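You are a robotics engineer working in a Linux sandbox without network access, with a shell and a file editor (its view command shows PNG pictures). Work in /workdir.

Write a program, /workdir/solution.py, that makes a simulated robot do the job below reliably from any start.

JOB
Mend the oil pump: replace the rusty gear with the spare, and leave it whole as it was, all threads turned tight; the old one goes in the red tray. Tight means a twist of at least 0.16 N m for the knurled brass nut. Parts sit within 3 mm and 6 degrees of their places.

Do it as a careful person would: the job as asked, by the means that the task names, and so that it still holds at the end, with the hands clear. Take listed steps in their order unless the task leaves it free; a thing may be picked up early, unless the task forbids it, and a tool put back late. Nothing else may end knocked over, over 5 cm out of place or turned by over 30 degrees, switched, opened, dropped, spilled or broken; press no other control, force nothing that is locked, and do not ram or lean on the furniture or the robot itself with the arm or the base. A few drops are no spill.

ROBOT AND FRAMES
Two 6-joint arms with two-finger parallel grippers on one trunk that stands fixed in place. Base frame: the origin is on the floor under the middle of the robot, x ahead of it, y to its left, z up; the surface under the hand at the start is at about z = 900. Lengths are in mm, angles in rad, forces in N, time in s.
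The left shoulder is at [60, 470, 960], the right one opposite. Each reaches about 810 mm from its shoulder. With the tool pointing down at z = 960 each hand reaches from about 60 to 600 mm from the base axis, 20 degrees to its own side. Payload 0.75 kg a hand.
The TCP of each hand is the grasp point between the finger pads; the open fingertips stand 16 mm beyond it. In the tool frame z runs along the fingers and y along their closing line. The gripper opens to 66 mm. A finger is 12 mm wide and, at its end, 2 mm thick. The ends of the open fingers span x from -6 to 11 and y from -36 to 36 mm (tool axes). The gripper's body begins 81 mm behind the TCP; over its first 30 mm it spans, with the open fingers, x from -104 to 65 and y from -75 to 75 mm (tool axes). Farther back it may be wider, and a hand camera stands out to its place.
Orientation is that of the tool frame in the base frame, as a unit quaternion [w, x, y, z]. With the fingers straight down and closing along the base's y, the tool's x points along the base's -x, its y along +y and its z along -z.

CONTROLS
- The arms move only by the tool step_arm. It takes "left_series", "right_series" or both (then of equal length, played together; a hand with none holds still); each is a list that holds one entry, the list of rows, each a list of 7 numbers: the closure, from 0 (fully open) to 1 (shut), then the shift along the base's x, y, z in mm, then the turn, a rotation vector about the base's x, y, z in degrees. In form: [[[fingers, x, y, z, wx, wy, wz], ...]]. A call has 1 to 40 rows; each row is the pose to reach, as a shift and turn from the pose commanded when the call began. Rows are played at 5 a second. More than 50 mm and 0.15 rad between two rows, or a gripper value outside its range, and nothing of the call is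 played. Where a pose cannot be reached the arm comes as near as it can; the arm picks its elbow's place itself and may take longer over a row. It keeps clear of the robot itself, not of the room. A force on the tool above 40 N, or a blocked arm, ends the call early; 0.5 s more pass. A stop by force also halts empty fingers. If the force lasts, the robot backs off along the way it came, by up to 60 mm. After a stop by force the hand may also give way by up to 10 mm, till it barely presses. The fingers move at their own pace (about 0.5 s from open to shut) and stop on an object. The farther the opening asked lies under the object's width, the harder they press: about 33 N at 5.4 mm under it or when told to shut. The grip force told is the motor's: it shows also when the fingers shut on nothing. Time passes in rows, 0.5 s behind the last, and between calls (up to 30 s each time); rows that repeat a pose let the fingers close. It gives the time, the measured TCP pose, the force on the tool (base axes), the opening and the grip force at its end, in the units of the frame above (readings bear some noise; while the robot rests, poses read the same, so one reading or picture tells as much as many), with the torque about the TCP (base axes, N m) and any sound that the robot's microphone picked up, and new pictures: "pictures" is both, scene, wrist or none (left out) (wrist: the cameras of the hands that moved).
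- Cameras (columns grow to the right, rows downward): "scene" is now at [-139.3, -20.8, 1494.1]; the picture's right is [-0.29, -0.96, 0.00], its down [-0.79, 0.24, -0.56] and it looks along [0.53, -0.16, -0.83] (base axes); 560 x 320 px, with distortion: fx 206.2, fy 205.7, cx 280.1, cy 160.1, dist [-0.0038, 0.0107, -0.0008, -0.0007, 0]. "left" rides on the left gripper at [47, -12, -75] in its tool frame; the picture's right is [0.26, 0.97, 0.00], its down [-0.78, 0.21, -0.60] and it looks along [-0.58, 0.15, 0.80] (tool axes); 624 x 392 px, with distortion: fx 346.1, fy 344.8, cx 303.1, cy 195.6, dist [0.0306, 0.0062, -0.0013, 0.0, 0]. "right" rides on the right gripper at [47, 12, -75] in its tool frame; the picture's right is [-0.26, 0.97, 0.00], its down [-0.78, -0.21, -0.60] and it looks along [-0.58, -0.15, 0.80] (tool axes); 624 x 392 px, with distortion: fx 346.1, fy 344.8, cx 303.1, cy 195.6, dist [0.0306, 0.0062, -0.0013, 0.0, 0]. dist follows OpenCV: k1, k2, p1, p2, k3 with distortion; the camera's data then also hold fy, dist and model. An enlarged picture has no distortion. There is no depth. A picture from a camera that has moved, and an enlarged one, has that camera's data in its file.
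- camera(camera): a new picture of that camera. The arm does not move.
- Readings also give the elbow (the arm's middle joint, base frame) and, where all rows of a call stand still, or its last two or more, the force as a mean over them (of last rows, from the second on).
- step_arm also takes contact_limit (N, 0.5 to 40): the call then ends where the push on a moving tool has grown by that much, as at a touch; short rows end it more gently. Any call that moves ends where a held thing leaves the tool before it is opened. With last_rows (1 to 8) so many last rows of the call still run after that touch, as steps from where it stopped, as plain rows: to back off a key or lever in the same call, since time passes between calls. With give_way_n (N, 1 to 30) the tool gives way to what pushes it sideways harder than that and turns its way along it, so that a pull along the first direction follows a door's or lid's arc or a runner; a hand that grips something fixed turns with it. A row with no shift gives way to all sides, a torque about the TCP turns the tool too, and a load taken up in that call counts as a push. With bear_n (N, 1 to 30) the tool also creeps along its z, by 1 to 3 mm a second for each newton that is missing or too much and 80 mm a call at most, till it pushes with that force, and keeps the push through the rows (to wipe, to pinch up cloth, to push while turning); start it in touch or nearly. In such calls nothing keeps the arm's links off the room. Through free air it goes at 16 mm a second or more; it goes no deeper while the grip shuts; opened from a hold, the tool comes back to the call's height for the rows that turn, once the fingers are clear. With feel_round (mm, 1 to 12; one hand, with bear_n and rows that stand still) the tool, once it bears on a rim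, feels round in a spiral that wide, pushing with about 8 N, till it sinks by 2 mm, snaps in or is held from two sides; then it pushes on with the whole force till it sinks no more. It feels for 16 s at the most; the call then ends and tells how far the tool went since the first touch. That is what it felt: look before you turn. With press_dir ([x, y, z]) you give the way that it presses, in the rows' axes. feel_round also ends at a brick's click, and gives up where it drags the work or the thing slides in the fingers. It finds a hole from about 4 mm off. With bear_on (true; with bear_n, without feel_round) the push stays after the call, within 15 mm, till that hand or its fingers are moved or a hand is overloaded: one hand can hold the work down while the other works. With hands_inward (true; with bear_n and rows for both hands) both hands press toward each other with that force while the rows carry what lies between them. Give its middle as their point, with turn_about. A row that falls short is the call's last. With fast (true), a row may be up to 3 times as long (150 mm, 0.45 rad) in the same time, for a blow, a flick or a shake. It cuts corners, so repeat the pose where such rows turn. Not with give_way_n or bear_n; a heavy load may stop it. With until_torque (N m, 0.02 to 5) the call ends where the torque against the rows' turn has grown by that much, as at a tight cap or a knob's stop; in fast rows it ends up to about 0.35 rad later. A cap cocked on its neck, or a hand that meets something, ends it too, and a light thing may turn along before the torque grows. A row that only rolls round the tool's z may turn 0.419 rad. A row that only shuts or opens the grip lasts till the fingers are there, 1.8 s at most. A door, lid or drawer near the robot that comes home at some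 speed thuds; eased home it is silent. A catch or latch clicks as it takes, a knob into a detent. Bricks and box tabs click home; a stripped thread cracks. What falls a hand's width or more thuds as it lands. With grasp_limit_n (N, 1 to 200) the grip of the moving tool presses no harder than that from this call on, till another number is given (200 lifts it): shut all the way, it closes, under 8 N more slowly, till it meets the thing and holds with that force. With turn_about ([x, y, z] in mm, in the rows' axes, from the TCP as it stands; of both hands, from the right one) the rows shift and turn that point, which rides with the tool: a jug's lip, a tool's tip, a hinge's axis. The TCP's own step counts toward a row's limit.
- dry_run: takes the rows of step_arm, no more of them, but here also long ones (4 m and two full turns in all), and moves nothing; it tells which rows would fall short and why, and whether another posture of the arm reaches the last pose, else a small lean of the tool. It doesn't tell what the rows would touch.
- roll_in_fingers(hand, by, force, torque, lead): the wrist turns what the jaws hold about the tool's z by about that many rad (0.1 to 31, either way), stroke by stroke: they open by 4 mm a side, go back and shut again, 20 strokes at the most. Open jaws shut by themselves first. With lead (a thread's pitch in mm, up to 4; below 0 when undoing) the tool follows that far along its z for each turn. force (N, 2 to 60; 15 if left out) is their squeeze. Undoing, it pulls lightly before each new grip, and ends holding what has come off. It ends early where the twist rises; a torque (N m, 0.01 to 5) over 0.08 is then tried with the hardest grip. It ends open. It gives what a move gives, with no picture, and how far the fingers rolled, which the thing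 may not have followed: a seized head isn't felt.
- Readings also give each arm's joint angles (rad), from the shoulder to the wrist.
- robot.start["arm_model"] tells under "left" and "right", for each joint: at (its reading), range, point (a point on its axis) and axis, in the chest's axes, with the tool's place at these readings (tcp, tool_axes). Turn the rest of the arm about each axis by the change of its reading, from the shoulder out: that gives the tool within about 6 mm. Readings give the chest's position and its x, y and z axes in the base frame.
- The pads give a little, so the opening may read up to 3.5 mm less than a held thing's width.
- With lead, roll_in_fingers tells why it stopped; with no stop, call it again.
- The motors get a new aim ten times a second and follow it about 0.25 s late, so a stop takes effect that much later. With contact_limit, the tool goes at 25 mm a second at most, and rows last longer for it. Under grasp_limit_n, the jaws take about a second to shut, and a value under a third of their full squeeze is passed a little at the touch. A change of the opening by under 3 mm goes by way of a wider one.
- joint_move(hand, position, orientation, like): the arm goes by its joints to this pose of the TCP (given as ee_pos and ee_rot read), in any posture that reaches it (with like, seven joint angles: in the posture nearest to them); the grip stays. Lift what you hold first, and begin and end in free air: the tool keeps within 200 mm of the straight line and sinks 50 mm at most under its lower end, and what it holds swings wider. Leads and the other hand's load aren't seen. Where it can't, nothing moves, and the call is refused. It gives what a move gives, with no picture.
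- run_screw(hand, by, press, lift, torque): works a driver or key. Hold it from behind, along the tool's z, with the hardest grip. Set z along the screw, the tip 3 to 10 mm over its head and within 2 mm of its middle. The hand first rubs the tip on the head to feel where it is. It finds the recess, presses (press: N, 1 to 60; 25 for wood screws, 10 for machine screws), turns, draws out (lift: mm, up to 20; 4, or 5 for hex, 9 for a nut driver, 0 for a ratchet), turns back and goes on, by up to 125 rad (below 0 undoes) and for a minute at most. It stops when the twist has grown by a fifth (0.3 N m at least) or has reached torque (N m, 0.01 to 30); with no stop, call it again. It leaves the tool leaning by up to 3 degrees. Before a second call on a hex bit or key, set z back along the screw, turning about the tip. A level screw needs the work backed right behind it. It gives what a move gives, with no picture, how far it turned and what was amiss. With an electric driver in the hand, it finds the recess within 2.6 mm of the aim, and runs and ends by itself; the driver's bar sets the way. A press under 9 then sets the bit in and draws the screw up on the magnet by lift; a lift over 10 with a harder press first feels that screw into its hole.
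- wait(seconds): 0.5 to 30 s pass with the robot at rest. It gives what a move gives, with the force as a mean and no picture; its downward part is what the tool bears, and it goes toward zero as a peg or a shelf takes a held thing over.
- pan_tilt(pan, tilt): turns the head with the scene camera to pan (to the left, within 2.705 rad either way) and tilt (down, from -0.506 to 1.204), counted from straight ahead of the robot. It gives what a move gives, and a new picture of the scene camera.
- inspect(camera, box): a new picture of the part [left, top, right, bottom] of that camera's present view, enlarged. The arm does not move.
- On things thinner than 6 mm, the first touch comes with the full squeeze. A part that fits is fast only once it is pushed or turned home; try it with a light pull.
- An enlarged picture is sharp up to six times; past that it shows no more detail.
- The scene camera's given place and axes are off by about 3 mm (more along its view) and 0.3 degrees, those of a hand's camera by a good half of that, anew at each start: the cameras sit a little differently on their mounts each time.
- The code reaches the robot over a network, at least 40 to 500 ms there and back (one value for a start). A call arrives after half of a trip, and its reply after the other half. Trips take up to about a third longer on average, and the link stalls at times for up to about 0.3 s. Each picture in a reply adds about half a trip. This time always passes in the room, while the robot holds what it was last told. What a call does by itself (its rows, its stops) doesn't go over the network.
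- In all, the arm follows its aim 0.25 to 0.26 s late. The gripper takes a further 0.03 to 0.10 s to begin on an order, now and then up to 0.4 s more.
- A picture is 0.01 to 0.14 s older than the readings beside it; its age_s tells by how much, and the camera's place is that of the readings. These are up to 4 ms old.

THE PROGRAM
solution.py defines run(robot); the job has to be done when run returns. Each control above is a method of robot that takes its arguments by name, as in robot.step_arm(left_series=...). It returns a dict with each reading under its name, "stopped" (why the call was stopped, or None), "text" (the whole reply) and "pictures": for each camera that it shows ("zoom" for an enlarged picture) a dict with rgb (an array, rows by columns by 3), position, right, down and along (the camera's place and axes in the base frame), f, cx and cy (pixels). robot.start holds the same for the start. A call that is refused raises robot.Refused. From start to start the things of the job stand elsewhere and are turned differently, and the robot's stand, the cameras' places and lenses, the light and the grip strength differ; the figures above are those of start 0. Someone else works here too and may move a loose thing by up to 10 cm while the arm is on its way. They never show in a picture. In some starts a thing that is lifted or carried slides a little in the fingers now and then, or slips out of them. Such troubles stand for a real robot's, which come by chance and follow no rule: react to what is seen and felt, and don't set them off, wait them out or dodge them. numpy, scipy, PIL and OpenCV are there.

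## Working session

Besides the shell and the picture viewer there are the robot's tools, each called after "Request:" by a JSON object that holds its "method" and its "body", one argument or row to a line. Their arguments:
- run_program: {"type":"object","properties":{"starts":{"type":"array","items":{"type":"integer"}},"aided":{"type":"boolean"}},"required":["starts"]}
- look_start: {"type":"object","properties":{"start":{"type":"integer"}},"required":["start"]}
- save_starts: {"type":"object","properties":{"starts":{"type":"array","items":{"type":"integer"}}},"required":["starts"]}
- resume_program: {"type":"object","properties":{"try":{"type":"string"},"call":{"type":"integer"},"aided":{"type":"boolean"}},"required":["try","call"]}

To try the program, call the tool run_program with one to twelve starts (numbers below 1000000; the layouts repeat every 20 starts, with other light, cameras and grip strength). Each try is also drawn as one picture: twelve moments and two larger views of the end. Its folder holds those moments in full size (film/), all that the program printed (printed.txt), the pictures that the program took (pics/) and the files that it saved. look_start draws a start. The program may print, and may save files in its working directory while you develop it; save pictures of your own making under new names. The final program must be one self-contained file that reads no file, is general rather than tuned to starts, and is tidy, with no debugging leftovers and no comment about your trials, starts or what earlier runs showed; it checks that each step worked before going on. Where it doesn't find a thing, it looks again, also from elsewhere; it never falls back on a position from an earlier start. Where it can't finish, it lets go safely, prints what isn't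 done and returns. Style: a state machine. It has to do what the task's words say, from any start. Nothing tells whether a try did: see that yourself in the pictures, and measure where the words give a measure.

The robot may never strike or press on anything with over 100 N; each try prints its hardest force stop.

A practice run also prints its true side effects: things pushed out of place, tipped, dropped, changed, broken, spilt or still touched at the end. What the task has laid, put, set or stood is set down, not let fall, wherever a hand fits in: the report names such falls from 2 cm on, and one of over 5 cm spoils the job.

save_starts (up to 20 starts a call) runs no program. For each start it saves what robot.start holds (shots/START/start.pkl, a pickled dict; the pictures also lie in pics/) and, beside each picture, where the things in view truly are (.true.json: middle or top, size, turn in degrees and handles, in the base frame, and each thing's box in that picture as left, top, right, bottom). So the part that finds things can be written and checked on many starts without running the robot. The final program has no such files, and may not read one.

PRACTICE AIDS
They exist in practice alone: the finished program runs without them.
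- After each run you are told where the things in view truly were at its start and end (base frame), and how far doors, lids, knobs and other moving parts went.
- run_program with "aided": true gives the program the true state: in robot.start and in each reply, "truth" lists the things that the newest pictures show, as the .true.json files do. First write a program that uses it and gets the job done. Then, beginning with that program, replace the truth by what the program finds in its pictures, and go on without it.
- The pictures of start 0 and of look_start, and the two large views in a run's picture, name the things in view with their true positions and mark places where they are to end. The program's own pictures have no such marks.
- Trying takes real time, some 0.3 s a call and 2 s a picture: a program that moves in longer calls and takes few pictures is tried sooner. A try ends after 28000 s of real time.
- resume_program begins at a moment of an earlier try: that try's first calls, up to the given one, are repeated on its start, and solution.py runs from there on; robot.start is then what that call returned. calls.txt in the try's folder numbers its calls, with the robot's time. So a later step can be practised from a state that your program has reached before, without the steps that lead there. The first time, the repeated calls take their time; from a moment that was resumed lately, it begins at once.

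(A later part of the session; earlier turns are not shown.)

Request:
{"method": "run_program", "body": {
  "starts": [30,35,36,37,20,21,23,24,25,26,27,29],
  "aided": false
}}

```text
start 30: the program ran to its end; ended at 1612 s after 829 calls; force stops 0; side effects: none; picture: runs/018_start30/film.png
truly, at the start (base frame, mm): oil pump body middle [369.0, -147.0, 932.0], turned -72.0 degrees; splined driving gear middle [363.0, -130.0, 952.0], turned -72.0 degrees; spare middle [382.0, 165.0, 924.0], turned 140.0 degrees; pump cover middle [369.0, -147.0, 957.0], turned -72.0 degrees; knurled brass nut middle [318.0, -109.0, 962.0], turned -72.0 degrees; knurled brass nut middle [386.0, -86.0, 962.0], turned -72.0 degrees; knurled brass nut middle [351.0, -207.0, 962.0], turned -72.0 degrees; knurled brass nut middle [419.0, -185.0, 962.0], turned -72.0 degrees; red tray top [510.0, 93.0, 904.0], turned -70.0 degrees; spare part block middle [308.0, 53.0, 909.0], turned -99.0 degrees; red tray middle [510.0, 93.0, 915.0], turned -70.0 degrees; pliers handle middle [491.0, -113.0, 906.0], turned to -0.0 degrees (shut 0.0, open 14.0); circlip pliers middle [521.0, -131.0, 905.0], turned -90.0 degrees; inspection cover middle [350.0, 410.0, 904.0], turned -90.0 degrees; neutral switch middle [589.0, -197.0, 910.0], turned -135.0 degrees; leaflet middle [494.0, -511.0, 1033.0], turned -89.0 degrees
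truly, at the end (base frame, mm): oil pump body middle [368.0, -147.0, 932.0], turned -72.0 degrees; splined driving gear middle [362.0, -130.0, 952.0], turned -71.0 degrees; spare middle [374.0, -164.0, 941.0], turned -117.0 degrees; pump cover middle [368.0, -147.0, 957.0], turned -72.0 degrees; knurled brass nut middle [318.0, -109.0, 962.0], turned -160.0 degrees; knurled brass nut middle [386.0, -86.0, 962.0], turned 16.0 degrees; knurled brass nut middle [350.0, -208.0, 962.0], turned -173.0 degrees; knurled brass nut middle [419.0, -185.0, 962.0], turned -22.0 degrees; rusty gear middle [500.0, 104.0, 928.0], turned -75.0 degrees; red tray top [510.0, 93.0, 904.0], turned -70.0 degrees; inspection cover middle [350.0, 410.0, 904.0], turned -90.0 degrees; leaflet middle [494.0, -511.0, 1033.0], turned -89.0 degrees; gauge lifter middle [630.0, 491.0, 1011.0], slid to -0.0 (shut 0.0, open 20.0); soak pan middle [565.0, 335.0, 925.0], turned -90.0 degrees; dial gauge middle [645.0, 510.0, 1005.0], turned -90.0 degrees
truly, parts that move: pliers handle turns from 0 (shut) to 14 (open) degrees: -0 at the start, -0 to -0 on the way, -0 at the end; gauge lifter slides from 0 (shut) to 20 (open) mm: -0 at the start, -0 to -0 on the way, -0 at the end; bolted input shaft turns from 0 (shut) to 360 (open) degrees: 0 at the start, 0 to 0 on the way, 0 at the end; spanners drawer slides from 0 (shut) to 400 (open) mm: 0 at the start, 0 to 0 on the way, 0 at the end
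[829] The pump is mended and the rusty gear is in the red tray.

start 35: the program ran to its end; ended at 1961 s after 979 calls; force stops 0; side effects: none; picture: runs/018_start35/film.png
truly, at the start (base frame, mm): oil pump body middle [414.0, -124.0, 932.0], turned -83.0 degrees; splined driving gear middle [412.0, -106.0, 952.0], turned -83.0 degrees; spare middle [482.0, 27.0, 924.0], turned -175.0 degrees; pump cover middle [414.0, -124.0, 957.0], turned -83.0 degrees; knurled brass nut middle [373.0, -76.0, 962.0], turned -83.0 degrees; knurled brass nut middle [444.0, -68.0, 962.0], turned -83.0 degrees; knurled brass nut middle [385.0, -179.0, 962.0], turned -83.0 degrees; knurled brass nut middle [456.0, -171.0, 962.0], turned -83.0 degrees; red tray top [577.0, 155.0, 904.0], turned -111.0 degrees; spare part block middle [354.0, 103.0, 909.0], turned -82.0 degrees; pliers handle middle [541.0, -62.0, 906.0], turned to -0.0 degrees (shut 0.0, open 14.0); red tray middle [577.0, 155.0, 915.0], turned -111.0 degrees; leaflet middle [556.0, -463.0, 1033.0], turned -90.0 degrees; circlip pliers middle [571.0, -81.0, 905.0], turned -90.0 degrees; neutral switch middle [639.0, -146.0, 910.0], turned -135.0 degrees; washer middle [640.0, -188.0, 901.0], turned -90.0 degrees
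truly, at the end (base frame, mm): oil pump body middle [414.0, -124.0, 932.0], turned -83.0 degrees; splined driving gear middle [412.0, -106.0, 952.0], turned -83.0 degrees; spare middle [416.0, -141.0, 941.0], turned -158.0 degrees; pump cover middle [415.0, -124.0, 957.0], turned -84.0 degrees; knurled brass nut middle [372.0, -76.0, 962.0], turned 177.0 degrees; knurled brass nut middle [444.0, -68.0, 962.0], turned -10.0 degrees; knurled brass nut middle [384.0, -180.0, 962.0], turned -133.0 degrees; knurled brass nut middle [456.0, -171.0, 962.0], turned -46.0 degrees; rusty gear middle [578.0, 169.0, 928.0], turned -27.0 degrees; red tray top [577.0, 155.0, 904.0], turned -111.0 degrees; inspection cover middle [400.0, 460.0, 904.0], turned -90.0 degrees; leaflet middle [556.0, -463.0, 1033.0], turned -90.0 degrees; soak pan middle [615.0, 385.0, 925.0], turned -90.0 degrees; gauge lifter middle [680.0, 541.0, 1011.0], slid to -0.0 (shut 0.0, open 20.0); spare part block middle [354.0, 103.0, 909.0], turned -82.0 degrees
truly, parts that move: pliers handle turns from 0 (shut) to 14 (open) degrees: -0 at the start, -0 to -0 on the way, -0 at the end; gauge lifter slides from 0 (shut) to 20 (open) mm: -0 at the start, -0 to -0 on the way, -0 at the end; spanners drawer slides from 0 (shut) to 400 (open) mm: 0 at the start, 0 to 0 on the way, 0 at the end; hosed input shaft turns from 0 (shut) to 360 (open) degrees: -0 at the start, -0 to -0 on the way, -0 at the end
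[979] The pump is mended and the rusty gear is in the red tray.

start 36: the program ran to its end; ended at 1840 s after 1082 calls; force stops 0; side effects: none; picture: runs/018_start36/film.png
truly, at the start (base frame, mm): oil pump body middle [416.0, -93.0, 932.0], turned -88.0 degrees; splined driving gear middle [415.0, -75.0, 952.0], turned -88.0 degrees; spare middle [487.0, 72.0, 924.0], turned 82.0 degrees; pump cover middle [416.0, -93.0, 957.0], turned -88.0 degrees; knurled brass nut middle [378.0, -42.0, 962.0], turned -88.0 degrees; knurled brass nut middle [450.0, -39.0, 962.0], turned -88.0 degrees; knurled brass nut middle [381.0, -146.0, 962.0], turned -88.0 degrees; knurled brass nut middle [453.0, -143.0, 962.0], turned -88.0 degrees; red tray top [593.0, 251.0, 904.0], turned -95.0 degrees; spare part block middle [413.0, 224.0, 909.0], turned -80.0 degrees; pliers handle middle [592.0, 37.0, 906.0], turned to -0.0 degrees (shut 0.0, open 14.0); red tray middle [593.0, 251.0, 915.0], turned -95.0 degrees; circlip pliers middle [621.0, 19.0, 905.0], turned -90.0 degrees
truly, at the end (base frame, mm): oil pump body middle [415.0, -93.0, 932.0], turned -88.0 degrees; splined driving gear middle [415.0, -75.0, 952.0], turned -89.0 degrees; spare middle [416.0, -111.0, 941.0], turned 78.0 degrees; pump cover middle [415.0, -93.0, 957.0], turned -88.0 degrees; knurled brass nut middle [378.0, -42.0, 962.0], turned -166.0 degrees; knurled brass nut middle [450.0, -40.0, 962.0], turned -67.0 degrees; knurled brass nut middle [381.0, -146.0, 962.0], turned -148.0 degrees; knurled brass nut middle [453.0, -144.0, 962.0], turned -72.0 degrees; rusty gear middle [587.0, 267.0, 928.0], turned -20.0 degrees; red tray top [593.0, 251.0, 904.0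], turned -95.0 degrees; inspection cover middle [450.0, 560.0, 904.0], turned -90.0 degrees; spare part block middle [413.0, 224.0, 909.0], turned -80.0 degrees; leaflet middle [614.0, -378.0, 1033.0], turned -91.0 degrees
truly, parts that move: pliers handle turns from 0 (shut) to 14 (open) degrees: -0 at the start, -0 to -0 on the way, -0 at the end; spanners drawer slides from 0 (shut) to 400 (open) mm: 0 at the start, 0 to 0 on the way, 0 at the end; bearings drawer slides from 0 (shut) to 400 (open) mm: 0 at the start, 0 to 0 on the way, 0 at the end
[1082] The pump is mended and the rusty gear is in the red tray.

start 37: the program ran to its end; ended at 2098 s after 1024 calls; force stops 0; side effects: none; picture: runs/018_start37/film.png
truly, at the start (base frame, mm): oil pump body middle [420.0, -128.0, 932.0], turned -84.0 degrees; splined driving gear middle [418.0, -110.0, 952.0], turned -84.0 degrees; spare middle [341.0, 199.0, 924.0], turned 28.0 degrees; pump cover middle [420.0, -128.0, 957.0], turned -84.0 degrees; knurled brass nut middle [379.0, -80.0, 962.0], turned -84.0 degrees; knurled brass nut middle [450.0, -73.0, 962.0], turned -84.0 degrees; knurled brass nut middle [389.0, -184.0, 962.0], turned -84.0 degrees; knurled brass nut middle [461.0, -176.0, 962.0], turned -84.0 degrees; red tray top [589.0, 163.0, 904.0], turned -63.0 degrees; spare part block middle [410.0, 66.0, 909.0], turned -105.0 degrees; pliers handle middle [541.0, -63.0, 906.0], turned to -0.0 degrees (shut 0.0, open 14.0); circlip pliers middle [571.0, -81.0, 905.0], turned -90.0 degrees; red tray middle [589.0, 163.0, 915.0], turned -63.0 degrees; neutral switch middle [639.0, -147.0, 910.0], turned -135.0 degrees; breather middle [642.0, -167.0, 907.0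], turned 37.0 degrees; washer middle [640.0, -188.0, 901.0], turned -90.0 degrees
truly, at the end (base frame, mm): oil pump body middle [419.0, -129.0, 932.0], turned -84.0 degrees; splined driving gear middle [417.0, -111.0, 952.0], turned -84.0 degrees; spare middle [421.0, -147.0, 941.0], turned 21.0 degrees; pump cover middle [419.0, -129.0, 957.0], turned -84.0 degrees; knurled brass nut middle [378.0, -81.0, 962.0], turned -158.0 degrees; knurled brass nut middle [450.0, -73.0, 962.0], turned -39.0 degrees; knurled brass nut middle [389.0, -184.0, 962.0], turned -136.0 degrees; knurled brass nut middle [460.0, -176.0, 962.0], turned -28.0 degrees; rusty gear middle [579.0, 174.0, 928.0], turned -63.0 degrees; red tray top [589.0, 163.0, 904.0], turned -63.0 degrees; inspection cover middle [400.0, 460.0, 904.0], turned -90.0 degrees; leaflet middle [560.0, -464.0, 1033.0], turned -87.0 degrees; soak pan middle [615.0, 385.0, 925.0], turned -90.0 degrees; gauge lifter middle [680.0, 541.0, 1011.0], slid to -0.0 (shut 0.0, open 20.0)
truly, parts that move: pliers handle turns from 0 (shut) to 14 (open) degrees: -0 at the start, -0 to -0 on the way, -0 at the end; gauge lifter slides from 0 (shut) to 20 (open) mm: -0 at the start, -0 to -0 on the way, -0 at the end; spanners drawer slides from 0 (shut) to 400 (open) mm: 0 at the start, 0 to 0 on the way, 0 at the end; hosed input shaft turns from 0 (shut) to 360 (open) degrees: -0 at the start, -0 to -0 on the way, -0 at the end
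[1024] The pump is mended and the rusty gear is in the red tray.

start 20: the program ran to its end; ended at 1396 s after 756 calls; force stops 0; side effects: none; picture: runs/018_start20/film.png
truly, at the start (base frame, mm): oil pump body middle [429.0, -100.0, 932.0], turned -73.0 degrees; splined driving gear middle [424.0, -83.0, 952.0], turned -73.0 degrees; spare middle [369.0, 211.0, 924.0], turned 132.0 degrees; pump cover middle [429.0, -100.0, 957.0], turned -73.0 degrees; knurled brass nut middle [379.0, -61.0, 962.0], turned -73.0 degrees; knurled brass nut middle [448.0, -40.0, 962.0], turned -73.0 degrees; knurled brass nut middle [410.0, -160.0, 962.0], turned -73.0 degrees; knurled brass nut middle [479.0, -139.0, 962.0], turned -73.0 degrees; red tray top [579.0, 141.0, 904.0], turned -94.0 degrees; spare part block middle [367.0, 99.0, 909.0], turned -97.0 degrees; pliers handle middle [541.0, -62.0, 906.0], turned to -0.0 degrees (shut 0.0, open 14.0); circlip pliers middle [571.0, -81.0, 905.0], turned -90.0 degrees; red tray middle [579.0, 141.0, 915.0], turned -94.0 degrees; neutral switch middle [639.0, -146.0, 910.0], turned -135.0 degrees; leaflet middle [566.0, -451.0, 1033.0], turned -89.0 degrees; breather middle [642.0, -167.0, 907.0], turned 37.0 degrees
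truly, at the end (base frame, mm): oil pump body middle [429.0, -100.0, 932.0], turned -73.0 degrees; splined driving gear middle [424.0, -83.0, 952.0], turned -96.0 degrees; spare middle [434.0, -117.0, 941.0], turned -157.0 degrees; pump cover middle [368.0, -348.0, 911.0], turned 149.0 degrees; knurled brass nut middle [417.0, -240.0, 909.0], turned -134.0 degrees; knurled brass nut middle [418.0, -289.0, 909.0], turned -96.0 degrees; knurled brass nut middle [377.0, -250.0, 909.0], turned -148.0 degrees; knurled brass nut middle [347.0, -179.0, 909.0], turned -102.0 degrees; rusty gear middle [586.0, 153.0, 928.0], turned -151.0 degrees; red tray top [579.0, 140.0, 904.0], turned -94.0 degrees; inspection cover middle [400.0, 460.0, 904.0], turned -90.0 degrees; leaflet middle [566.0, -451.0, 1033.0], turned -89.0 degrees; soak pan middle [615.0, 385.0, 925.0], turned -90.0 degrees; gauge lifter middle [680.0, 541.0, 1011.0], slid to -0.0 (shut 0.0, open 20.0)
truly, parts that move: pliers handle turns from 0 (shut) to 14 (open) degrees: -0 at the start, -0 to -0 on the way, -0 at the end; gauge lifter slides from 0 (shut) to 20 (open) mm: -0 at the start, -0 to -0 on the way, -0 at the end; gauge needle turns from 0 (shut) to 270 (open) degrees: -0 at the start, -0 to -0 on the way, -0 at the end; spanners drawer slides from 0 (shut) to 400 (open) mm: 0 at the start, 0 to 0 on the way, 0 at the end; hosed input shaft turns from 0 (shut) to 360 (open) degrees: -0 at the start, -0 to -0 on the way, -0 at the end
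[588] FIT_COVER: the cover catches 22 mm over its seat
[615] FIT_COVER: the cover catches 22 mm over its seat
[641] FIT_COVER: the cover catches 23 mm over its seat
[675] FIT_COVER: the cover catches 23 mm over its seat
[703] FIT_COVER: the cover catches 22 mm over its seat
[736] FIT_COVER: the cover catches 23 mm over its seat
[756] Not done: FIT_COVER cover, FIT_NUT nut 1, FIT_NUT nut 2, FIT_NUT nut 3, FIT_NUT nut 4, INSPECT

start 21: the program ran to its end; ended at 2437 s after 1293 calls; force stops 0; side effects: none; picture: runs/018_start21/film.png
truly, at the start (base frame, mm): oil pump body middle [463.0, -118.0, 932.0], turned -102.0 degrees; splined driving gear middle [467.0, -100.0, 952.0], turned -102.0 degrees; spare middle [434.0, 172.0, 922.0], turned -100.0 degrees; pump cover middle [463.0, -118.0, 957.0], turned -102.0 degrees; knurled brass nut middle [439.0, -60.0, 962.0], turned -102.0 degrees; knurled brass nut middle [509.0, -74.0, 962.0], turned -102.0 degrees; knurled brass nut middle [417.0, -161.0, 962.0], turned -102.0 degrees; knurled brass nut middle [488.0, -176.0, 962.0], turned -102.0 degrees; red tray top [618.0, 168.0, 904.0], turned -73.0 degrees; spare part block middle [422.0, 93.0, 909.0], turned -76.0 degrees; steel tongs middle [466.0, -936.0, 908.0], turned -90.0 degrees; pliers handle middle [591.0, -62.0, 906.0], turned to -0.0 degrees (shut 0.0, open 14.0); red tray middle [618.0, 168.0, 915.0], turned -73.0 degrees; leaflet middle [588.0, -462.0, 1033.0], turned -88.0 degrees; circlip pliers middle [621.0, -81.0, 905.0], turned -90.0 degrees
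truly, at the end (base frame, mm): oil pump body middle [463.0, -118.0, 932.0], turned -101.0 degrees; splined driving gear middle [467.0, -100.0, 952.0], turned -101.0 degrees; spare middle [460.0, -135.0, 941.0], turned 94.0 degrees; pump cover middle [463.0, -117.0, 957.0], turned -102.0 degrees; knurled brass nut middle [438.0, -60.0, 962.0], turned -64.0 degrees; knurled brass nut middle [508.0, -74.0, 962.0], turned -115.0 degrees; knurled brass nut middle [417.0, -162.0, 962.0], turned -160.0 degrees; knurled brass nut middle [488.0, -176.0, 962.0], turned -173.0 degrees; rusty gear middle [613.0, 179.0, 928.0], turned -29.0 degrees; red tray top [618.0, 168.0, 904.0], turned -73.0 degrees; inspection cover middle [450.0, 460.0, 904.0], turned -90.0 degrees; leaflet middle [588.0, -462.0, 1033.0], turned -88.0 degrees
truly, parts that move: pliers handle turns from 0 (shut) to 14 (open) degrees: -0 at the start, -0 to -0 on the way, -0 at the end; spanners drawer slides from 0 (shut) to 400 (open) mm: 0 at the start, 0 to 0 on the way, 0 at the end; bearings drawer slides from 0 (shut) to 400 (open) mm: 0 at the start, 0 to 0 on the way, 0 at the end
[1293] The pump is mended and the rusty gear is in the red tray.

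start 23: the program ran to its end; ended at 1586 s after 828 calls; force stops 0; side effects: none; picture: runs/018_start23/film.png
truly, at the start (base frame, mm): oil pump body middle [362.0, -137.0, 932.0], turned -112.0 degrees; splined driving gear middle [369.0, -120.0, 952.0], turned -112.0 degrees; spare middle [396.0, 144.0, 924.0], turned -142.0 degrees; pump cover middle [362.0, -137.0, 957.0], turned -112.0 degrees; knurled brass nut middle [348.0, -75.0, 962.0], turned -112.0 degrees; knurled brass nut middle [415.0, -102.0, 962.0], turned -112.0 degrees; knurled brass nut middle [309.0, -171.0, 962.0], turned -112.0 degrees; knurled brass nut middle [375.0, -199.0, 962.0], turned -112.0 degrees; red tray top [510.0, 83.0, 904.0], turned -92.0 degrees; spare part block middle [335.0, 50.0, 909.0], turned -90.0 degrees; pliers handle middle [491.0, -112.0, 906.0], turned to -0.0 degrees (shut 0.0, open 14.0); circlip pliers middle [521.0, -131.0, 905.0], turned -90.0 degrees; red tray middle [510.0, 83.0, 915.0], turned -92.0 degrees; neutral switch middle [589.0, -196.0, 910.0], turned -135.0 degrees; breather middle [592.0, -217.0, 907.0], turned 37.0 degrees; washer middle [590.0, -238.0, 901.0], turned -90.0 degrees
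truly, at the end (base frame, mm): oil pump body middle [362.0, -137.0, 932.0], turned -112.0 degrees; splined driving gear middle [369.0, -120.0, 952.0], turned -113.0 degrees; spare middle [355.0, -153.0, 941.0], turned -156.0 degrees; pump cover middle [361.0, -137.0, 957.0], turned -113.0 degrees; knurled brass nut middle [348.0, -75.0, 962.0], turned -15.0 degrees; knurled brass nut middle [415.0, -102.0, 962.0], turned -24.0 degrees; knurled brass nut middle [309.0, -172.0, 962.0], turned 163.0 degrees; knurled brass nut middle [375.0, -199.0, 962.0], turned -110.0 degrees; rusty gear middle [509.0, 101.0, 928.0], turned -48.0 degrees; red tray top [510.0, 83.0, 904.0], turned -92.0 degrees; inspection cover middle [350.0, 410.0, 904.0], turned -90.0 degrees; leaflet middle [490.0, -523.0, 1033.0], turned -94.0 degrees; gauge lifter middle [630.0, 491.0, 1011.0], slid to -0.0 (shut 0.0, open 20.0); soak pan middle [565.0, 335.0, 925.0], turned -90.0 degrees; dial gauge middle [645.0, 510.0, 1005.0], turned -90.0 degrees
truly, parts that move: pliers handle turns from 0 (shut) to 14 (open) degrees: -0 at the start, -0 to -0 on the way, -0 at the end; gauge lifter slides from 0 (shut) to 20 (open) mm: -0 at the start, -0 to -0 on the way, -0 at the end; bolted input shaft turns from 0 (shut) to 360 (open) degrees: 0 at the start, 0 to 0 on the way, 0 at the end; spanners drawer slides from 0 (shut) to 400 (open) mm: 0 at the start, 0 to 0 on the way, 0 at the end
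[828] The pump is mended and the rusty gear is in the red tray.

start 24: the program ran to its end; ended at 1623 s after 804 calls; force stops 0; side effects: none; picture: runs/018_start24/film.png
truly, at the start (base frame, mm): oil pump body middle [370.0, -130.0, 932.0], turned -89.0 degrees; splined driving gear middle [369.0, -112.0, 952.0], turned -89.0 degrees; spare middle [332.0, 94.0, 924.0], turned -134.0 degrees; pump cover middle [370.0, -130.0, 957.0], turned -89.0 degrees; knurled brass nut middle [333.0, -78.0, 962.0], turned -89.0 degrees; knurled brass nut middle [405.0, -77.0, 962.0], turned -89.0 degrees; knurled brass nut middle [335.0, -182.0, 962.0], turned -89.0 degrees; knurled brass nut middle [407.0, -181.0, 962.0], turned -89.0 degrees; red tray top [548.0, 217.0, 904.0], turned -82.0 degrees; spare part block middle [372.0, 232.0, 909.0], turned -94.0 degrees; pliers handle middle [542.0, 37.0, 906.0], turned to -0.0 degrees (shut 0.0, open 14.0); red tray middle [548.0, 217.0, 915.0], turned -82.0 degrees; circlip pliers middle [571.0, 19.0, 905.0], turned -90.0 degrees; leaflet middle [569.0, -342.0, 1033.0], turned -90.0 degrees
truly, at the end (base frame, mm): oil pump body middle [370.0, -130.0, 932.0], turned -89.0 degrees; splined driving gear middle [369.0, -111.0, 952.0], turned -89.0 degrees; pump cover middle [370.0, -130.0, 957.0], turned -88.0 degrees; knurled brass nut middle [333.0, -78.0, 962.0], turned 21.0 degrees; knurled brass nut middle [405.0, -77.0, 962.0], turned 15.0 degrees; knurled brass nut middle [335.0, -182.0, 962.0], turned -142.0 degrees; knurled brass nut middle [407.0, -181.0, 962.0], turned -100.0 degrees; rusty gear middle [540.0, 229.0, 928.0], turned -60.0 degrees; red tray top [548.0, 217.0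, 904.0], turned -82.0 degrees; inspection cover middle [400.0, 560.0, 904.0], turned -90.0 degrees; spare part block middle [372.0, 232.0, 909.0], turned -94.0 degrees; leaflet middle [569.0, -342.0, 1033.0], turned -90.0 degrees; soak pan middle [615.0, 485.0, 925.0], turned -90.0 degrees
truly, parts that move: pliers handle turns from 0 (shut) to 14 (open) degrees: -0 at the start, -0 to -0 on the way, -0 at the end; spanners drawer slides from 0 (shut) to 400 (open) mm: 0 at the start, 0 to 0 on the way, 0 at the end; bearings drawer slides from 0 (shut) to 400 (open) mm: 0 at the start, 0 to 0 on the way, 0 at the end
[407] FIT_COVER: the right arm stopped: stopped in row 8 (right hand): the held thing left the tool; the commanded pose is now the measured one
[408] the cover slipped out of the fingers
[487] FIT_NUT: the nut 2 is not where it was
[804] The pump is mended and the rusty gear is in the red tray.

start 25: the program ran to its end; ended at 1647 s after 822 calls; force stops 0; side effects: none; picture: runs/018_start25/film.png
truly, at the start (base frame, mm): oil pump body middle [334.0, -28.0, 932.0], turned -104.0 degrees; splined driving gear middle [339.0, -10.0, 952.0], turned -104.0 degrees; spare middle [471.0, 51.0, 924.0], turned -155.0 degrees; pump cover middle [334.0, -28.0, 957.0], turned -104.0 degrees; knurled brass nut middle [312.0, 31.0, 962.0], turned -104.0 degrees; knurled brass nut middle [382.0, 14.0, 962.0], turned -104.0 degrees; knurled brass nut middle [287.0, -69.0, 962.0], turned -104.0 degrees; knurled brass nut middle [356.0, -87.0, 962.0], turned -104.0 degrees; red tray top [507.0, 184.0, 904.0], turned -76.0 degrees; spare part block middle [332.0, 187.0, 909.0], turned -82.0 degrees; red tray middle [507.0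, 184.0, 915.0], turned -76.0 degrees; pliers handle middle [491.0, -13.0, 906.0], turned to -0.0 degrees (shut 0.0, open 14.0); circlip pliers middle [521.0, -31.0, 905.0], turned -90.0 degrees; neutral switch middle [589.0, -97.0, 910.0], turned -135.0 degrees; breather middle [592.0, -117.0, 907.0], turned 37.0 degrees; washer middle [590.0, -138.0, 901.0], turned -90.0 degrees
truly, at the end (base frame, mm): oil pump body middle [334.0, -28.0, 932.0], turned -104.0 degrees; splined driving gear middle [338.0, -11.0, 952.0], turned -104.0 degrees; spare middle [471.0, 51.0, 924.0], turned -155.0 degrees; pump cover middle [332.0, -286.0, 911.0], turned 179.0 degrees; knurled brass nut middle [352.0, -162.0, 909.0], turned -117.0 degrees; knurled brass nut middle [333.0, -205.0, 909.0], turned -109.0 degrees; knurled brass nut middle [300.0, -155.0, 909.0], turned -170.0 degrees; knurled brass nut middle [382.0, -196.0, 909.0], turned -168.0 degrees; rusty gear middle [329.0, -45.0, 941.0], turned -89.0 degrees; red tray top [507.0, 184.0, 904.0], turned -76.0 degrees; inspection cover middle [350.0, 510.0, 904.0], turned -90.0 degrees; leaflet middle [503.0, -418.0, 1033.0], turned -91.0 degrees; spare part block middle [332.0, 187.0, 909.0], turned -82.0 degrees; soak pan middle [565.0, 435.0, 925.0], turned -90.0 degrees; spanners drawer middle [409.0, -550.0, 740.0], slid to 0.0 (shut 0.0, open 400.0); red tray middle [507.0, 184.0, 915.0], turned -76.0 degrees
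truly, parts that move: pliers handle turns from 0 (shut) to 14 (open) degrees: -0 at the start, -0 to -0 on the way, -0 at the end; gauge lifter slides from 0 (shut) to 20 (open) mm: -0 at the start, -0 to -0 on the way, -0 at the end; spanners drawer slides from 0 (shut) to 400 (open) mm: 0 at the start, 0 to 0 on the way, 0 at the end
[609] SCRAP_GEAR: the pump is nowhere to be seen
[651] SCRAP_GEAR: the pump is nowhere to be seen
[693] SCRAP_GEAR: the pump is nowhere to be seen
[735] SCRAP_GEAR: the pump is nowhere to be seen
[777] SCRAP_GEAR: the pump is nowhere to be seen
[819] SCRAP_GEAR: the pump is nowhere to be seen
[822] Not done: SCRAP_GEAR rusty gear, FIT_GEAR spare, FIT_COVER cover, FIT_NUT nut 1, FIT_NUT nut 2, FIT_NUT nut 3, FIT_NUT nut 4, INSPECT

start 26: the program ran to its end; ended at 2086 s after 1281 calls; force stops 0; side effects: none; picture: runs/018_start26/film.png
truly, at the start (base frame, mm): oil pump body middle [389.0, -52.0, 932.0], turned -100.0 degrees; splined driving gear middle [392.0, -34.0, 952.0], turned -100.0 degrees; spare middle [405.0, 281.0, 924.0], turned 151.0 degrees; pump cover middle [389.0, -52.0, 957.0], turned -100.0 degrees; knurled brass nut middle [362.0, 5.0, 962.0], turned -100.0 degrees; knurled brass nut middle [433.0, -7.0, 962.0], turned -100.0 degrees; knurled brass nut middle [344.0, -97.0, 962.0], turned -100.0 degrees; knurled brass nut middle [415.0, -110.0, 962.0], turned -100.0 degrees; red tray top [546.0, 160.0, 904.0], turned -85.0 degrees; spare part block middle [361.0, 139.0, 909.0], turned -85.0 degrees; red tray middle [546.0, 160.0, 915.0], turned -85.0 degrees; pliers handle middle [541.0, -13.0, 906.0], turned to -0.0 degrees (shut 0.0, open 14.0); circlip pliers middle [571.0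, -31.0, 905.0], turned -90.0 degrees; neutral switch middle [639.0, -97.0, 910.0], turned -135.0 degrees; breather middle [642.0, -117.0, 907.0], turned 37.0 degrees; washer middle [640.0, -138.0, 901.0], turned -90.0 degrees
truly, at the end (base frame, mm): oil pump body middle [388.0, -52.0, 932.0], turned -100.0 degrees; splined driving gear middle [391.0, -35.0, 952.0], turned -100.0 degrees; spare middle [385.0, -70.0, 941.0], turned 155.0 degrees; pump cover middle [388.0, -52.0, 957.0], turned -99.0 degrees; knurled brass nut middle [362.0, 5.0, 962.0], turned -52.0 degrees; knurled brass nut middle [432.0, -7.0, 962.0], turned -84.0 degrees; knurled brass nut middle [344.0, -98.0, 962.0], turned -168.0 degrees; knurled brass nut middle [415.0, -110.0, 962.0], turned -88.0 degrees; rusty gear middle [539.0, 172.0, 928.0], turned -27.0 degrees; red tray top [546.0, 160.0, 904.0], turned -85.0 degrees; inspection cover middle [400.0, 510.0, 904.0], turned -90.0 degrees; leaflet middle [555.0, -426.0, 1033.0], turned -90.0 degrees; spare part block middle [361.0, 139.0, 909.0], turned -85.0 degrees; soak pan middle [615.0, 435.0, 925.0], turned -90.0 degrees
truly, parts that move: pliers handle turns from 0 (shut) to 14 (open) degrees: -0 at the start, -0 to -0 on the way, -0 at the end; spanners drawer slides from 0 (shut) to 400 (open) mm: 0 at the start, 0 to 0 on the way, 0 at the end
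[1281] The pump is mended and the rusty gear is in the red tray.

start 27: the program ran to its end; ended at 2347 s after 1241 calls; force stops 0; side effects: none; picture: runs/018_start27/film.png
truly, at the start (base frame, mm): oil pump body middle [453.0, -101.0, 932.0], turned -72.0 degrees; splined driving gear middle [447.0, -84.0, 952.0], turned -72.0 degrees; spare middle [472.0, 196.0, 924.0], turned 172.0 degrees; pump cover middle [453.0, -101.0, 957.0], turned -72.0 degrees; knurled brass nut middle [402.0, -63.0, 962.0], turned -72.0 degrees; knurled brass nut middle [471.0, -41.0, 962.0], turned -72.0 degrees; knurled brass nut middle [435.0, -162.0, 962.0], turned -72.0 degrees; knurled brass nut middle [503.0, -139.0, 962.0], turned -72.0 degrees; red tray top [636.0, 142.0, 904.0], turned -102.0 degrees; spare part block middle [449.0, 82.0, 909.0], turned -96.0 degrees; pliers handle middle [591.0, -62.0, 906.0], turned to -0.0 degrees (shut 0.0, open 14.0); circlip pliers middle [621.0, -81.0, 905.0], turned -90.0 degrees; red tray middle [636.0, 142.0, 915.0], turned -102.0 degrees; leaflet middle [592.0, -472.0, 1033.0], turned -92.0 degrees; neutral switch middle [689.0, -146.0, 910.0], turned -135.0 degrees; washer middle [690.0, -188.0, 901.0], turned -90.0 degrees
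truly, at the end (base frame, mm): oil pump body middle [452.0, -102.0, 932.0], turned -72.0 degrees; splined driving gear middle [446.0, -85.0, 952.0], turned -72.0 degrees; spare middle [458.0, -119.0, 941.0], turned 153.0 degrees; pump cover middle [452.0, -102.0, 957.0], turned -72.0 degrees; knurled brass nut middle [402.0, -63.0, 962.0], turned -171.0 degrees; knurled brass nut middle [471.0, -41.0, 962.0], turned -24.0 degrees; knurled brass nut middle [434.0, -162.0, 962.0], turned -103.0 degrees; knurled brass nut middle [502.0, -140.0, 962.0], turned 24.0 degrees; rusty gear middle [638.0, 159.0, 928.0], turned -60.0 degrees; red tray top [637.0, 142.0, 904.0], turned -102.0 degrees; inspection cover middle [450.0, 460.0, 904.0], turned -90.0 degrees; leaflet middle [592.0, -472.0, 1033.0], turned -92.0 degrees
truly, parts that move: pliers handle turns from 0 (shut) to 14 (open) degrees: -0 at the start, -0 to -0 on the way, -0 at the end; spanners drawer slides from 0 (shut) to 400 (open) mm: 0 at the start, 0 to 0 on the way, 0 at the end; hosed input shaft turns from 0 (shut) to 360 (open) degrees: -0 at the start, -0 to -0 on the way, -0 at the end
[1241] The pump is mended and the rusty gear is in the red tray.

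start 29: the program ran to its end; ended at 2018 s after 1042 calls; force stops 0; side effects: none; picture: runs/018_start29/film.png
truly, at the start (base frame, mm): oil pump body middle [455.0, -123.0, 932.0], turned -86.0 degrees; splined driving gear middle [454.0, -105.0, 952.0], turned -86.0 degrees; spare middle [357.0, 44.0, 924.0], turned 114.0 degrees; pump cover middle [455.0, -123.0, 957.0], turned -86.0 degrees; knurled brass nut middle [416.0, -73.0, 962.0], turned -86.0 degrees; knurled brass nut middle [487.0, -68.0, 962.0], turned -86.0 degrees; knurled brass nut middle [422.0, -177.0, 962.0], turned -86.0 degrees; knurled brass nut middle [494.0, -172.0, 962.0], turned -86.0 degrees; red tray top [601.0, 124.0, 904.0], turned -81.0 degrees; spare part block middle [453.0, 46.0, 909.0], turned -92.0 degrees; pliers handle middle [591.0, -112.0, 906.0], turned to -0.0 degrees (shut 0.0, open 14.0); red tray middle [601.0, 124.0, 915.0], turned -81.0 degrees; circlip pliers middle [621.0, -131.0, 905.0], turned -90.0 degrees
truly, at the end (base frame, mm): oil pump body middle [455.0, -122.0, 932.0], turned -86.0 degrees; splined driving gear middle [453.0, -104.0, 952.0], turned -86.0 degrees; spare middle [456.0, -140.0, 941.0], turned 109.0 degrees; pump cover middle [455.0, -122.0, 957.0], turned -87.0 degrees; knurled brass nut middle [415.0, -73.0, 962.0], turned -166.0 degrees; knurled brass nut middle [487.0, -68.0, 962.0], turned -73.0 degrees; knurled brass nut middle [422.0, -177.0, 962.0], turned -143.0 degrees; knurled brass nut middle [494.0, -172.0, 962.0], turned -70.0 degrees; rusty gear middle [591.0, 134.0, 928.0], turned -56.0 degrees; red tray top [601.0, 124.0, 904.0], turned -81.0 degrees; inspection cover middle [450.0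, 410.0, 904.0], turned -90.0 degrees; leaflet middle [605.0, -497.0, 1033.0], turned -91.0 degrees
truly, parts that move: pliers handle turns from 0 (shut) to 14 (open) degrees: -0 at the start, -0 to -0 on the way, -0 at the end; spanners drawer slides from 0 (shut) to 400 (open) mm: 0 at the start, 0 to 0 on the way, 0 at the end
[1042] The pump is mended and the rusty gear is in the red tray.
```

```bash
cd /workdir && cat lg.sh && grep -n "==\|!!" runs/018_start20/log.txt | head -40
```

```text
#!/bin/bash
# lg.sh run from to [exclude regex]
awk -v a=$2 -v b=$3 '$1>=a && $1<=b' /workdir/runs/$1/log.txt | grep -Ev "${4:-  T |travel}" | sed -E 's/ +/ /g; s/\[ /[/g; s/ \]/]/g; s/ bias.*//; s/([0-9]\.[0-9])[0-9]/\1/g' | cut -c1-${W:-150}
1:   0    0.0 == SURVEY  cpu 1
15:  16   24.3 == UNDO_NUT nut 1 cpu 7
58:  77  145.2 == UNDO_NUT nut 2 cpu 10
106: 143  279.4 == UNDO_NUT nut 3 cpu 14
150: 205  404.0 == UNDO_NUT nut 4 cpu 17
273: 384  725.0 == LIFT_COVER cover cpu 22
294: 410  772.0 == SCRAP_GEAR rusty gear cpu 27
342: 465  868.2 == FIT_GEAR spare cpu 38
417: 539  998.0 == FIT_COVER cover cpu 48
471: 588 1110.4 !! FIT_COVER: the cover catches 22 mm over its seat
472: 591 1115.1 == FIT_COVER cover cpu 76
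500: 615 1157.1 !! FIT_COVER: the cover catches 22 mm over its seat
501: 618 1161.4 == FIT_COVER cover cpu 78
527: 641 1197.1 !! FIT_COVER: the cover catches 23 mm over its seat
528: 644 1201.4 == FIT_COVER cover cpu 78
564: 675 1259.3 !! FIT_COVER: the cover catches 23 mm over its seat
565: 678 1263.7 == FIT_COVER cover cpu 80
594: 703 1306.3 !! FIT_COVER: the cover catches 22 mm over its seat
595: 706 1310.7 == FIT_COVER cover cpu 81
630: 736 1367.6 !! FIT_COVER: the cover catches 23 mm over its seat
631: 739 1371.8 == FINISH  cpu 83
646: 756 1395.6 !! Not done: FIT_COVER cover, FIT_NUT nut 1, FIT_NUT nut 2, FIT_NUT nut 3, FIT_NUT nut 4, INSPECT
```

```bash
cd /workdir && grep -n "==\|!!" runs/018_start25/log.txt | head -40
```

```text
1:   0    0.0 == SURVEY  cpu 1
12:  13   20.9 == UNDO_NUT nut 1 cpu 8
113: 154  273.2 == UNDO_NUT nut 2 cpu 15
157: 217  390.1 == UNDO_NUT nut 3 cpu 18
205: 283  508.1 == UNDO_NUT nut 4 cpu 21
389: 541  906.0 == LIFT_COVER cover cpu 27
411: 568  944.8 == SCRAP_GEAR rusty gear cpu 31
461: 609 1074.1 !! SCRAP_GEAR: the pump is nowhere to be seen
462: 611 1076.6 == SCRAP_GEAR rusty gear cpu 109
512: 651 1196.4 !! SCRAP_GEAR: the pump is nowhere to be seen
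513: 653 1198.8 == SCRAP_GEAR rusty gear cpu 181
563: 693 1309.1 !! SCRAP_GEAR: the pump is nowhere to be seen
564: 695 1311.4 == SCRAP_GEAR rusty gear cpu 243
614: 735 1421.0 !! SCRAP_GEAR: the pump is nowhere to be seen
615: 737 1423.3 == SCRAP_GEAR rusty gear cpu 304
665: 777 1532.0 !! SCRAP_GEAR: the pump is nowhere to be seen
666: 779 1534.4 == SCRAP_GEAR rusty gear cpu 364
716: 819 1642.9 !! SCRAP_GEAR: the pump is nowhere to be seen
717: 821 1645.1 == FINISH  cpu 424
719: 822 1647.2 !! Not done: SCRAP_GEAR rusty gear, FIT_GEAR spare, FIT_COVER cover, FIT_NUT nut 1, FIT_NUT nut 2, FIT_NUT nut 3, FIT_NUT nut 4, INSPECT
```

```bash
cd /workdir && ./lg.sh 018_start25 541 612 "  T "; ls runs/018_start25/v_05[6-9]* runs/018_start25/v_060*
```

```text
 541 906.0 sight nut 4 68 0.9 [-0.6 -0.1 0.5 0.2 0.4 1.6]
 541 906.0 s0 took [-0.1 -0.1 -0.2 -0.0 0.0 0.] thing [-0.5 -0.2 -0.0 0. 0.0 2.2]
 541 906.0 == LIFT_COVER cover cpu 27
 542 908.8 right travel to [336. -29. 1017.] room 21 of 1
 544 911.2 anchor 212 0.7 s0 saw [0.1 0.1 0.0 -0.1 0.0 0.0] took [0.0 -0.0 0.0 -0.0 0. 0.0]
 544 911.2 right picks cover lean 0 roll 0.3 effort 5
 546 913.1 anchor 203 0.6 s1 saw [0.1 0.1 -0.3 -0.1 0.0 -0.0] took [0.0 0.0 -0.2 -0.0 0.0 0.0]
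 547 916.5 settle [0.6 2.0 3.5] [0.2 -0.2 0.1]
 548 919.2 settle [-2.1 1.1 -2.6] [-0.2 0.1 0.1]
 549 921.8 settle [0.5 -0.0 0.2] [-0.0 0.0 -0.1]
 551 922.9 watch cover 160 0.5 slid 179 0.6 [0.4 0.4 -0.2 -0.1 0.0 0.5]
 552 926.3 park cover at [330. -290. 900.] tilts (0,)
 552 926.3 right travel to [336. -290. 980.] room 20 of 5
 554 931.0 watch cover 175 0.6 slid 179 0.6 [-0.1 0. 0.1 -0.0 0.0 -0.1]
 556 932.5 watch cover 178 0.6 slid 178 0.6 [-0.0 0.0 0.0 0.0 0.0 -0.0]
 558 936.2 probe 934.8 gone 3.3 lag 0.4 push 1.8 [0.7 4.3]
 559 937.0 probe 932.1 gone 2.7 lag 0.1 push 1.3 [0.8 3.7]
 560 937.9 probe 930.7 gone 1.4 lag 1.1 push 1.0 [0.5 3.5]
 561 938.7 probe 929.0 gone 1.7 lag 1.9 push 2.4 [0.4 3.5]
 562 939.6 probe 926.2 gone 2.8 lag 1.5 push 1.2 [-0.2 3.0]
 563 940.4 probe 923.9 gone 2.3 lag 1.6 push 5.4 [-0.2 3.0]
 564 941.3 probe 923.8 gone 0.1 lag 3.9 push 12.7 [-0.5 2.9]
 568 944.8 sight cover 172 0.7 [-0.0 -0.1 -0.3 -0.0 -0.1 -0.1]
 568 944.8 s1 took [0.4 0.1 0.7 0.0 -0.0 -0.0] thing [0.3 0.0 0.5 0.0 -0.0 -0.2]
 568 944.8 == SCRAP_GEAR rusty gear cpu 31
 568 944.8 right travel to [260. -470. 1140.] room 24 of 1
 569 948.1 left travel to [317. -1. 1031.] room 22 of 1
 571 952.6 anchor 151 0.2 FAILS
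 571 952.6 left travel to [260. 470. 1140.] room 22 of 1
 574 959.6 identify pump at [298. -278. 944.]: 218 0.3 [313.3 -276.6 943.9] 3
 575 959.6 identify pump at [632. 452. 944.]: 58 0.1 [699.4 466.4 943.8] 0
 576 959.6 identify pump at [262. -20. 944.]: 113 0.1 [297.8 -40.9 944.3] 0
 577 959.6 identify pump at [575. 40. 944.]: 115 0.2 [637.4 25.9 944.0] 0
 578 959.6 identify pump at [448. -252. 944.]: 82 0.2 [446. -251.8 944.1] 0
 580 975.7 identify pump at [298. -275. 944.]: 177 0.2 [314.5 -278.2 944.1] 1
 581 975.7 identify pump at [642. 458. 944.]: 62 0.1 [723.0 467.5 944.2] 1
 582 975.7 identify pump at [265. -18. 944.]: 123 0.1 [302.3 -40.5 943.8] 0
 583 975.7 identify pump at [445. -252. 944.]: 98 0.2 [448.7 -249.6 944.0] 0
 584 975.7 identify pump at [580. 42. 944.]: 118 0.2 [626.7 35.5 944.0] 0
 586 994.2 identify pump at [295. -280. 944.]: 166 0.2 [309.0 -276.4 944.4] 2
 587 994.2 identify pump at [622. 442. 944.]: 54 0.1 [688.6 475.9 944.2] 1
 588 994.2 identify pump at [260. -20. 944.]: 99 0.1 [292.5 -1.6 943.8] 0
 589 994.2 identify pump at [568. 38. 944.]: 131 0.2 [630.5 23.8 943.8] 1
 590 994.2 identify pump at [442. -255. 944.]: 83 0.2 [441.7 -252.4 943.8] 0
 590 994.2 right travel to [299. -91. 1050.] room 24 of 1
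 593 1013.7 identify pump at [272. -52. 944.]: 71 0.1 [303.0 -68.0 939.0] 1
 593 1013.7 identify pump at [345. 142. 944.]: 57 0.1 [367.1 131.1 942.2] 0
 593 1013.7 identify pump at [550. 18. 944.]: 60 0.1 [482.8 15.7 942.8] 1
 593 1013.7 right travel to [260. -470. 1140.] room 28 of 1
 594 1022.8 left travel to [295. 150. 1050.] room 43 of 1
 596 1026.3 identify pump at [420. -185. 944.]: 49 0.1 [395.4 -118.0 941.9] 2
 596 1026.3 identify pump at [248. 108. 944.]: 49 0.1 [271.4 82.9 943.7] 1
 596 1026.3 identify pump at [535. 52. 944.]: 74 0.2 [539.4 27.5 945.1] 1
 596 1026.3 left travel to [260. 470. 1140.] room 43 of 1
 597 1034.3 right travel to [290. -215. 1050.] room 25 of 1
 599 1037.2 identify pump at [352. -285. 944.]: 53 0.1 [339.1 -274.0 947.3] 4
 599 1037.2 identify pump at [248. -165. 944.]: 58 0.1 [279.6 -180.2 943.1] 1
 599 1037.2 identify pump at [542. -20. 944.]: 79 0.2 [543.0 -52.3 941.9] 3
 599 1037.2 identify pump at [545. -155. 944.]: 72 0.3 [572.3 -118.9 942.8] 1
 599 1037.2 right travel to [400. -85. 1050.] room 21 of 1
 601 1046.1 identify pump at [362. -38. 944.]: 72 0.1 [399.0 -33.6 944.2] 3
 601 1046.1 identify pump at [572. 5. 944.]: 84 0.2 [632.4 7.7 948.3] 3
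 601 1046.1 identify pump at [462. 35. 944.]: 76 0.1 [457.4 0.5 942.9] 2
 601 1046.1 identify pump at [490. -202. 944.]: 30 0.1 [471.4 -189.2 945.1] 2
 601 1046.1 right travel to [201. -97. 1050.] room 20 of 1
 603 1056.8 identify pump at [315. 142. 944.]: 53 0.1 [280.8 84.7 944.2] 1
 603 1056.8 identify pump at [120. -68. 944.]: 99 0.3 [125.0 -53.0 943.0] 5
 603 1056.8 right travel to [260. -470. 1140.] room 21 of 1
 604 1063.8 left travel to [284. 270. 1050.] room 72 of 1
 606 1066.2 identify pump at [540. 75. 944.]: 67 0.2 [507.4 76.8 945.6] 2
 606 1066.2 identify pump at [255. 218. 944.]: 49 0.1 [249.5 185.8 944.9] 2
 606 1066.2 left travel to [260. 470. 1140.] room 72 of 1
 607 1072.0 right travel to [278. -331. 1050.] room 30 of 1
 609 1074.1 identify pump at [552. -218. 944.]: 25 0.4 [564.9 -216.0 945.0] 3
 609 1074.1 !! SCRAP_GEAR: the pump is nowhere to be seen
 611 1076.6 == SCRAP_GEAR rusty gear cpu 109
 611 1076.6 right travel to [260. -470. 1140.] room 30 of 1
 612 1079.0 left travel to [317. -1. 1031.] room 22 of 1
runs/018_start25/v_0568_sight.jpg
runs/018_start25/v_0571_anchor.jpgls: cannot access 'runs/018_start25/v_060*': No such file or directory
```

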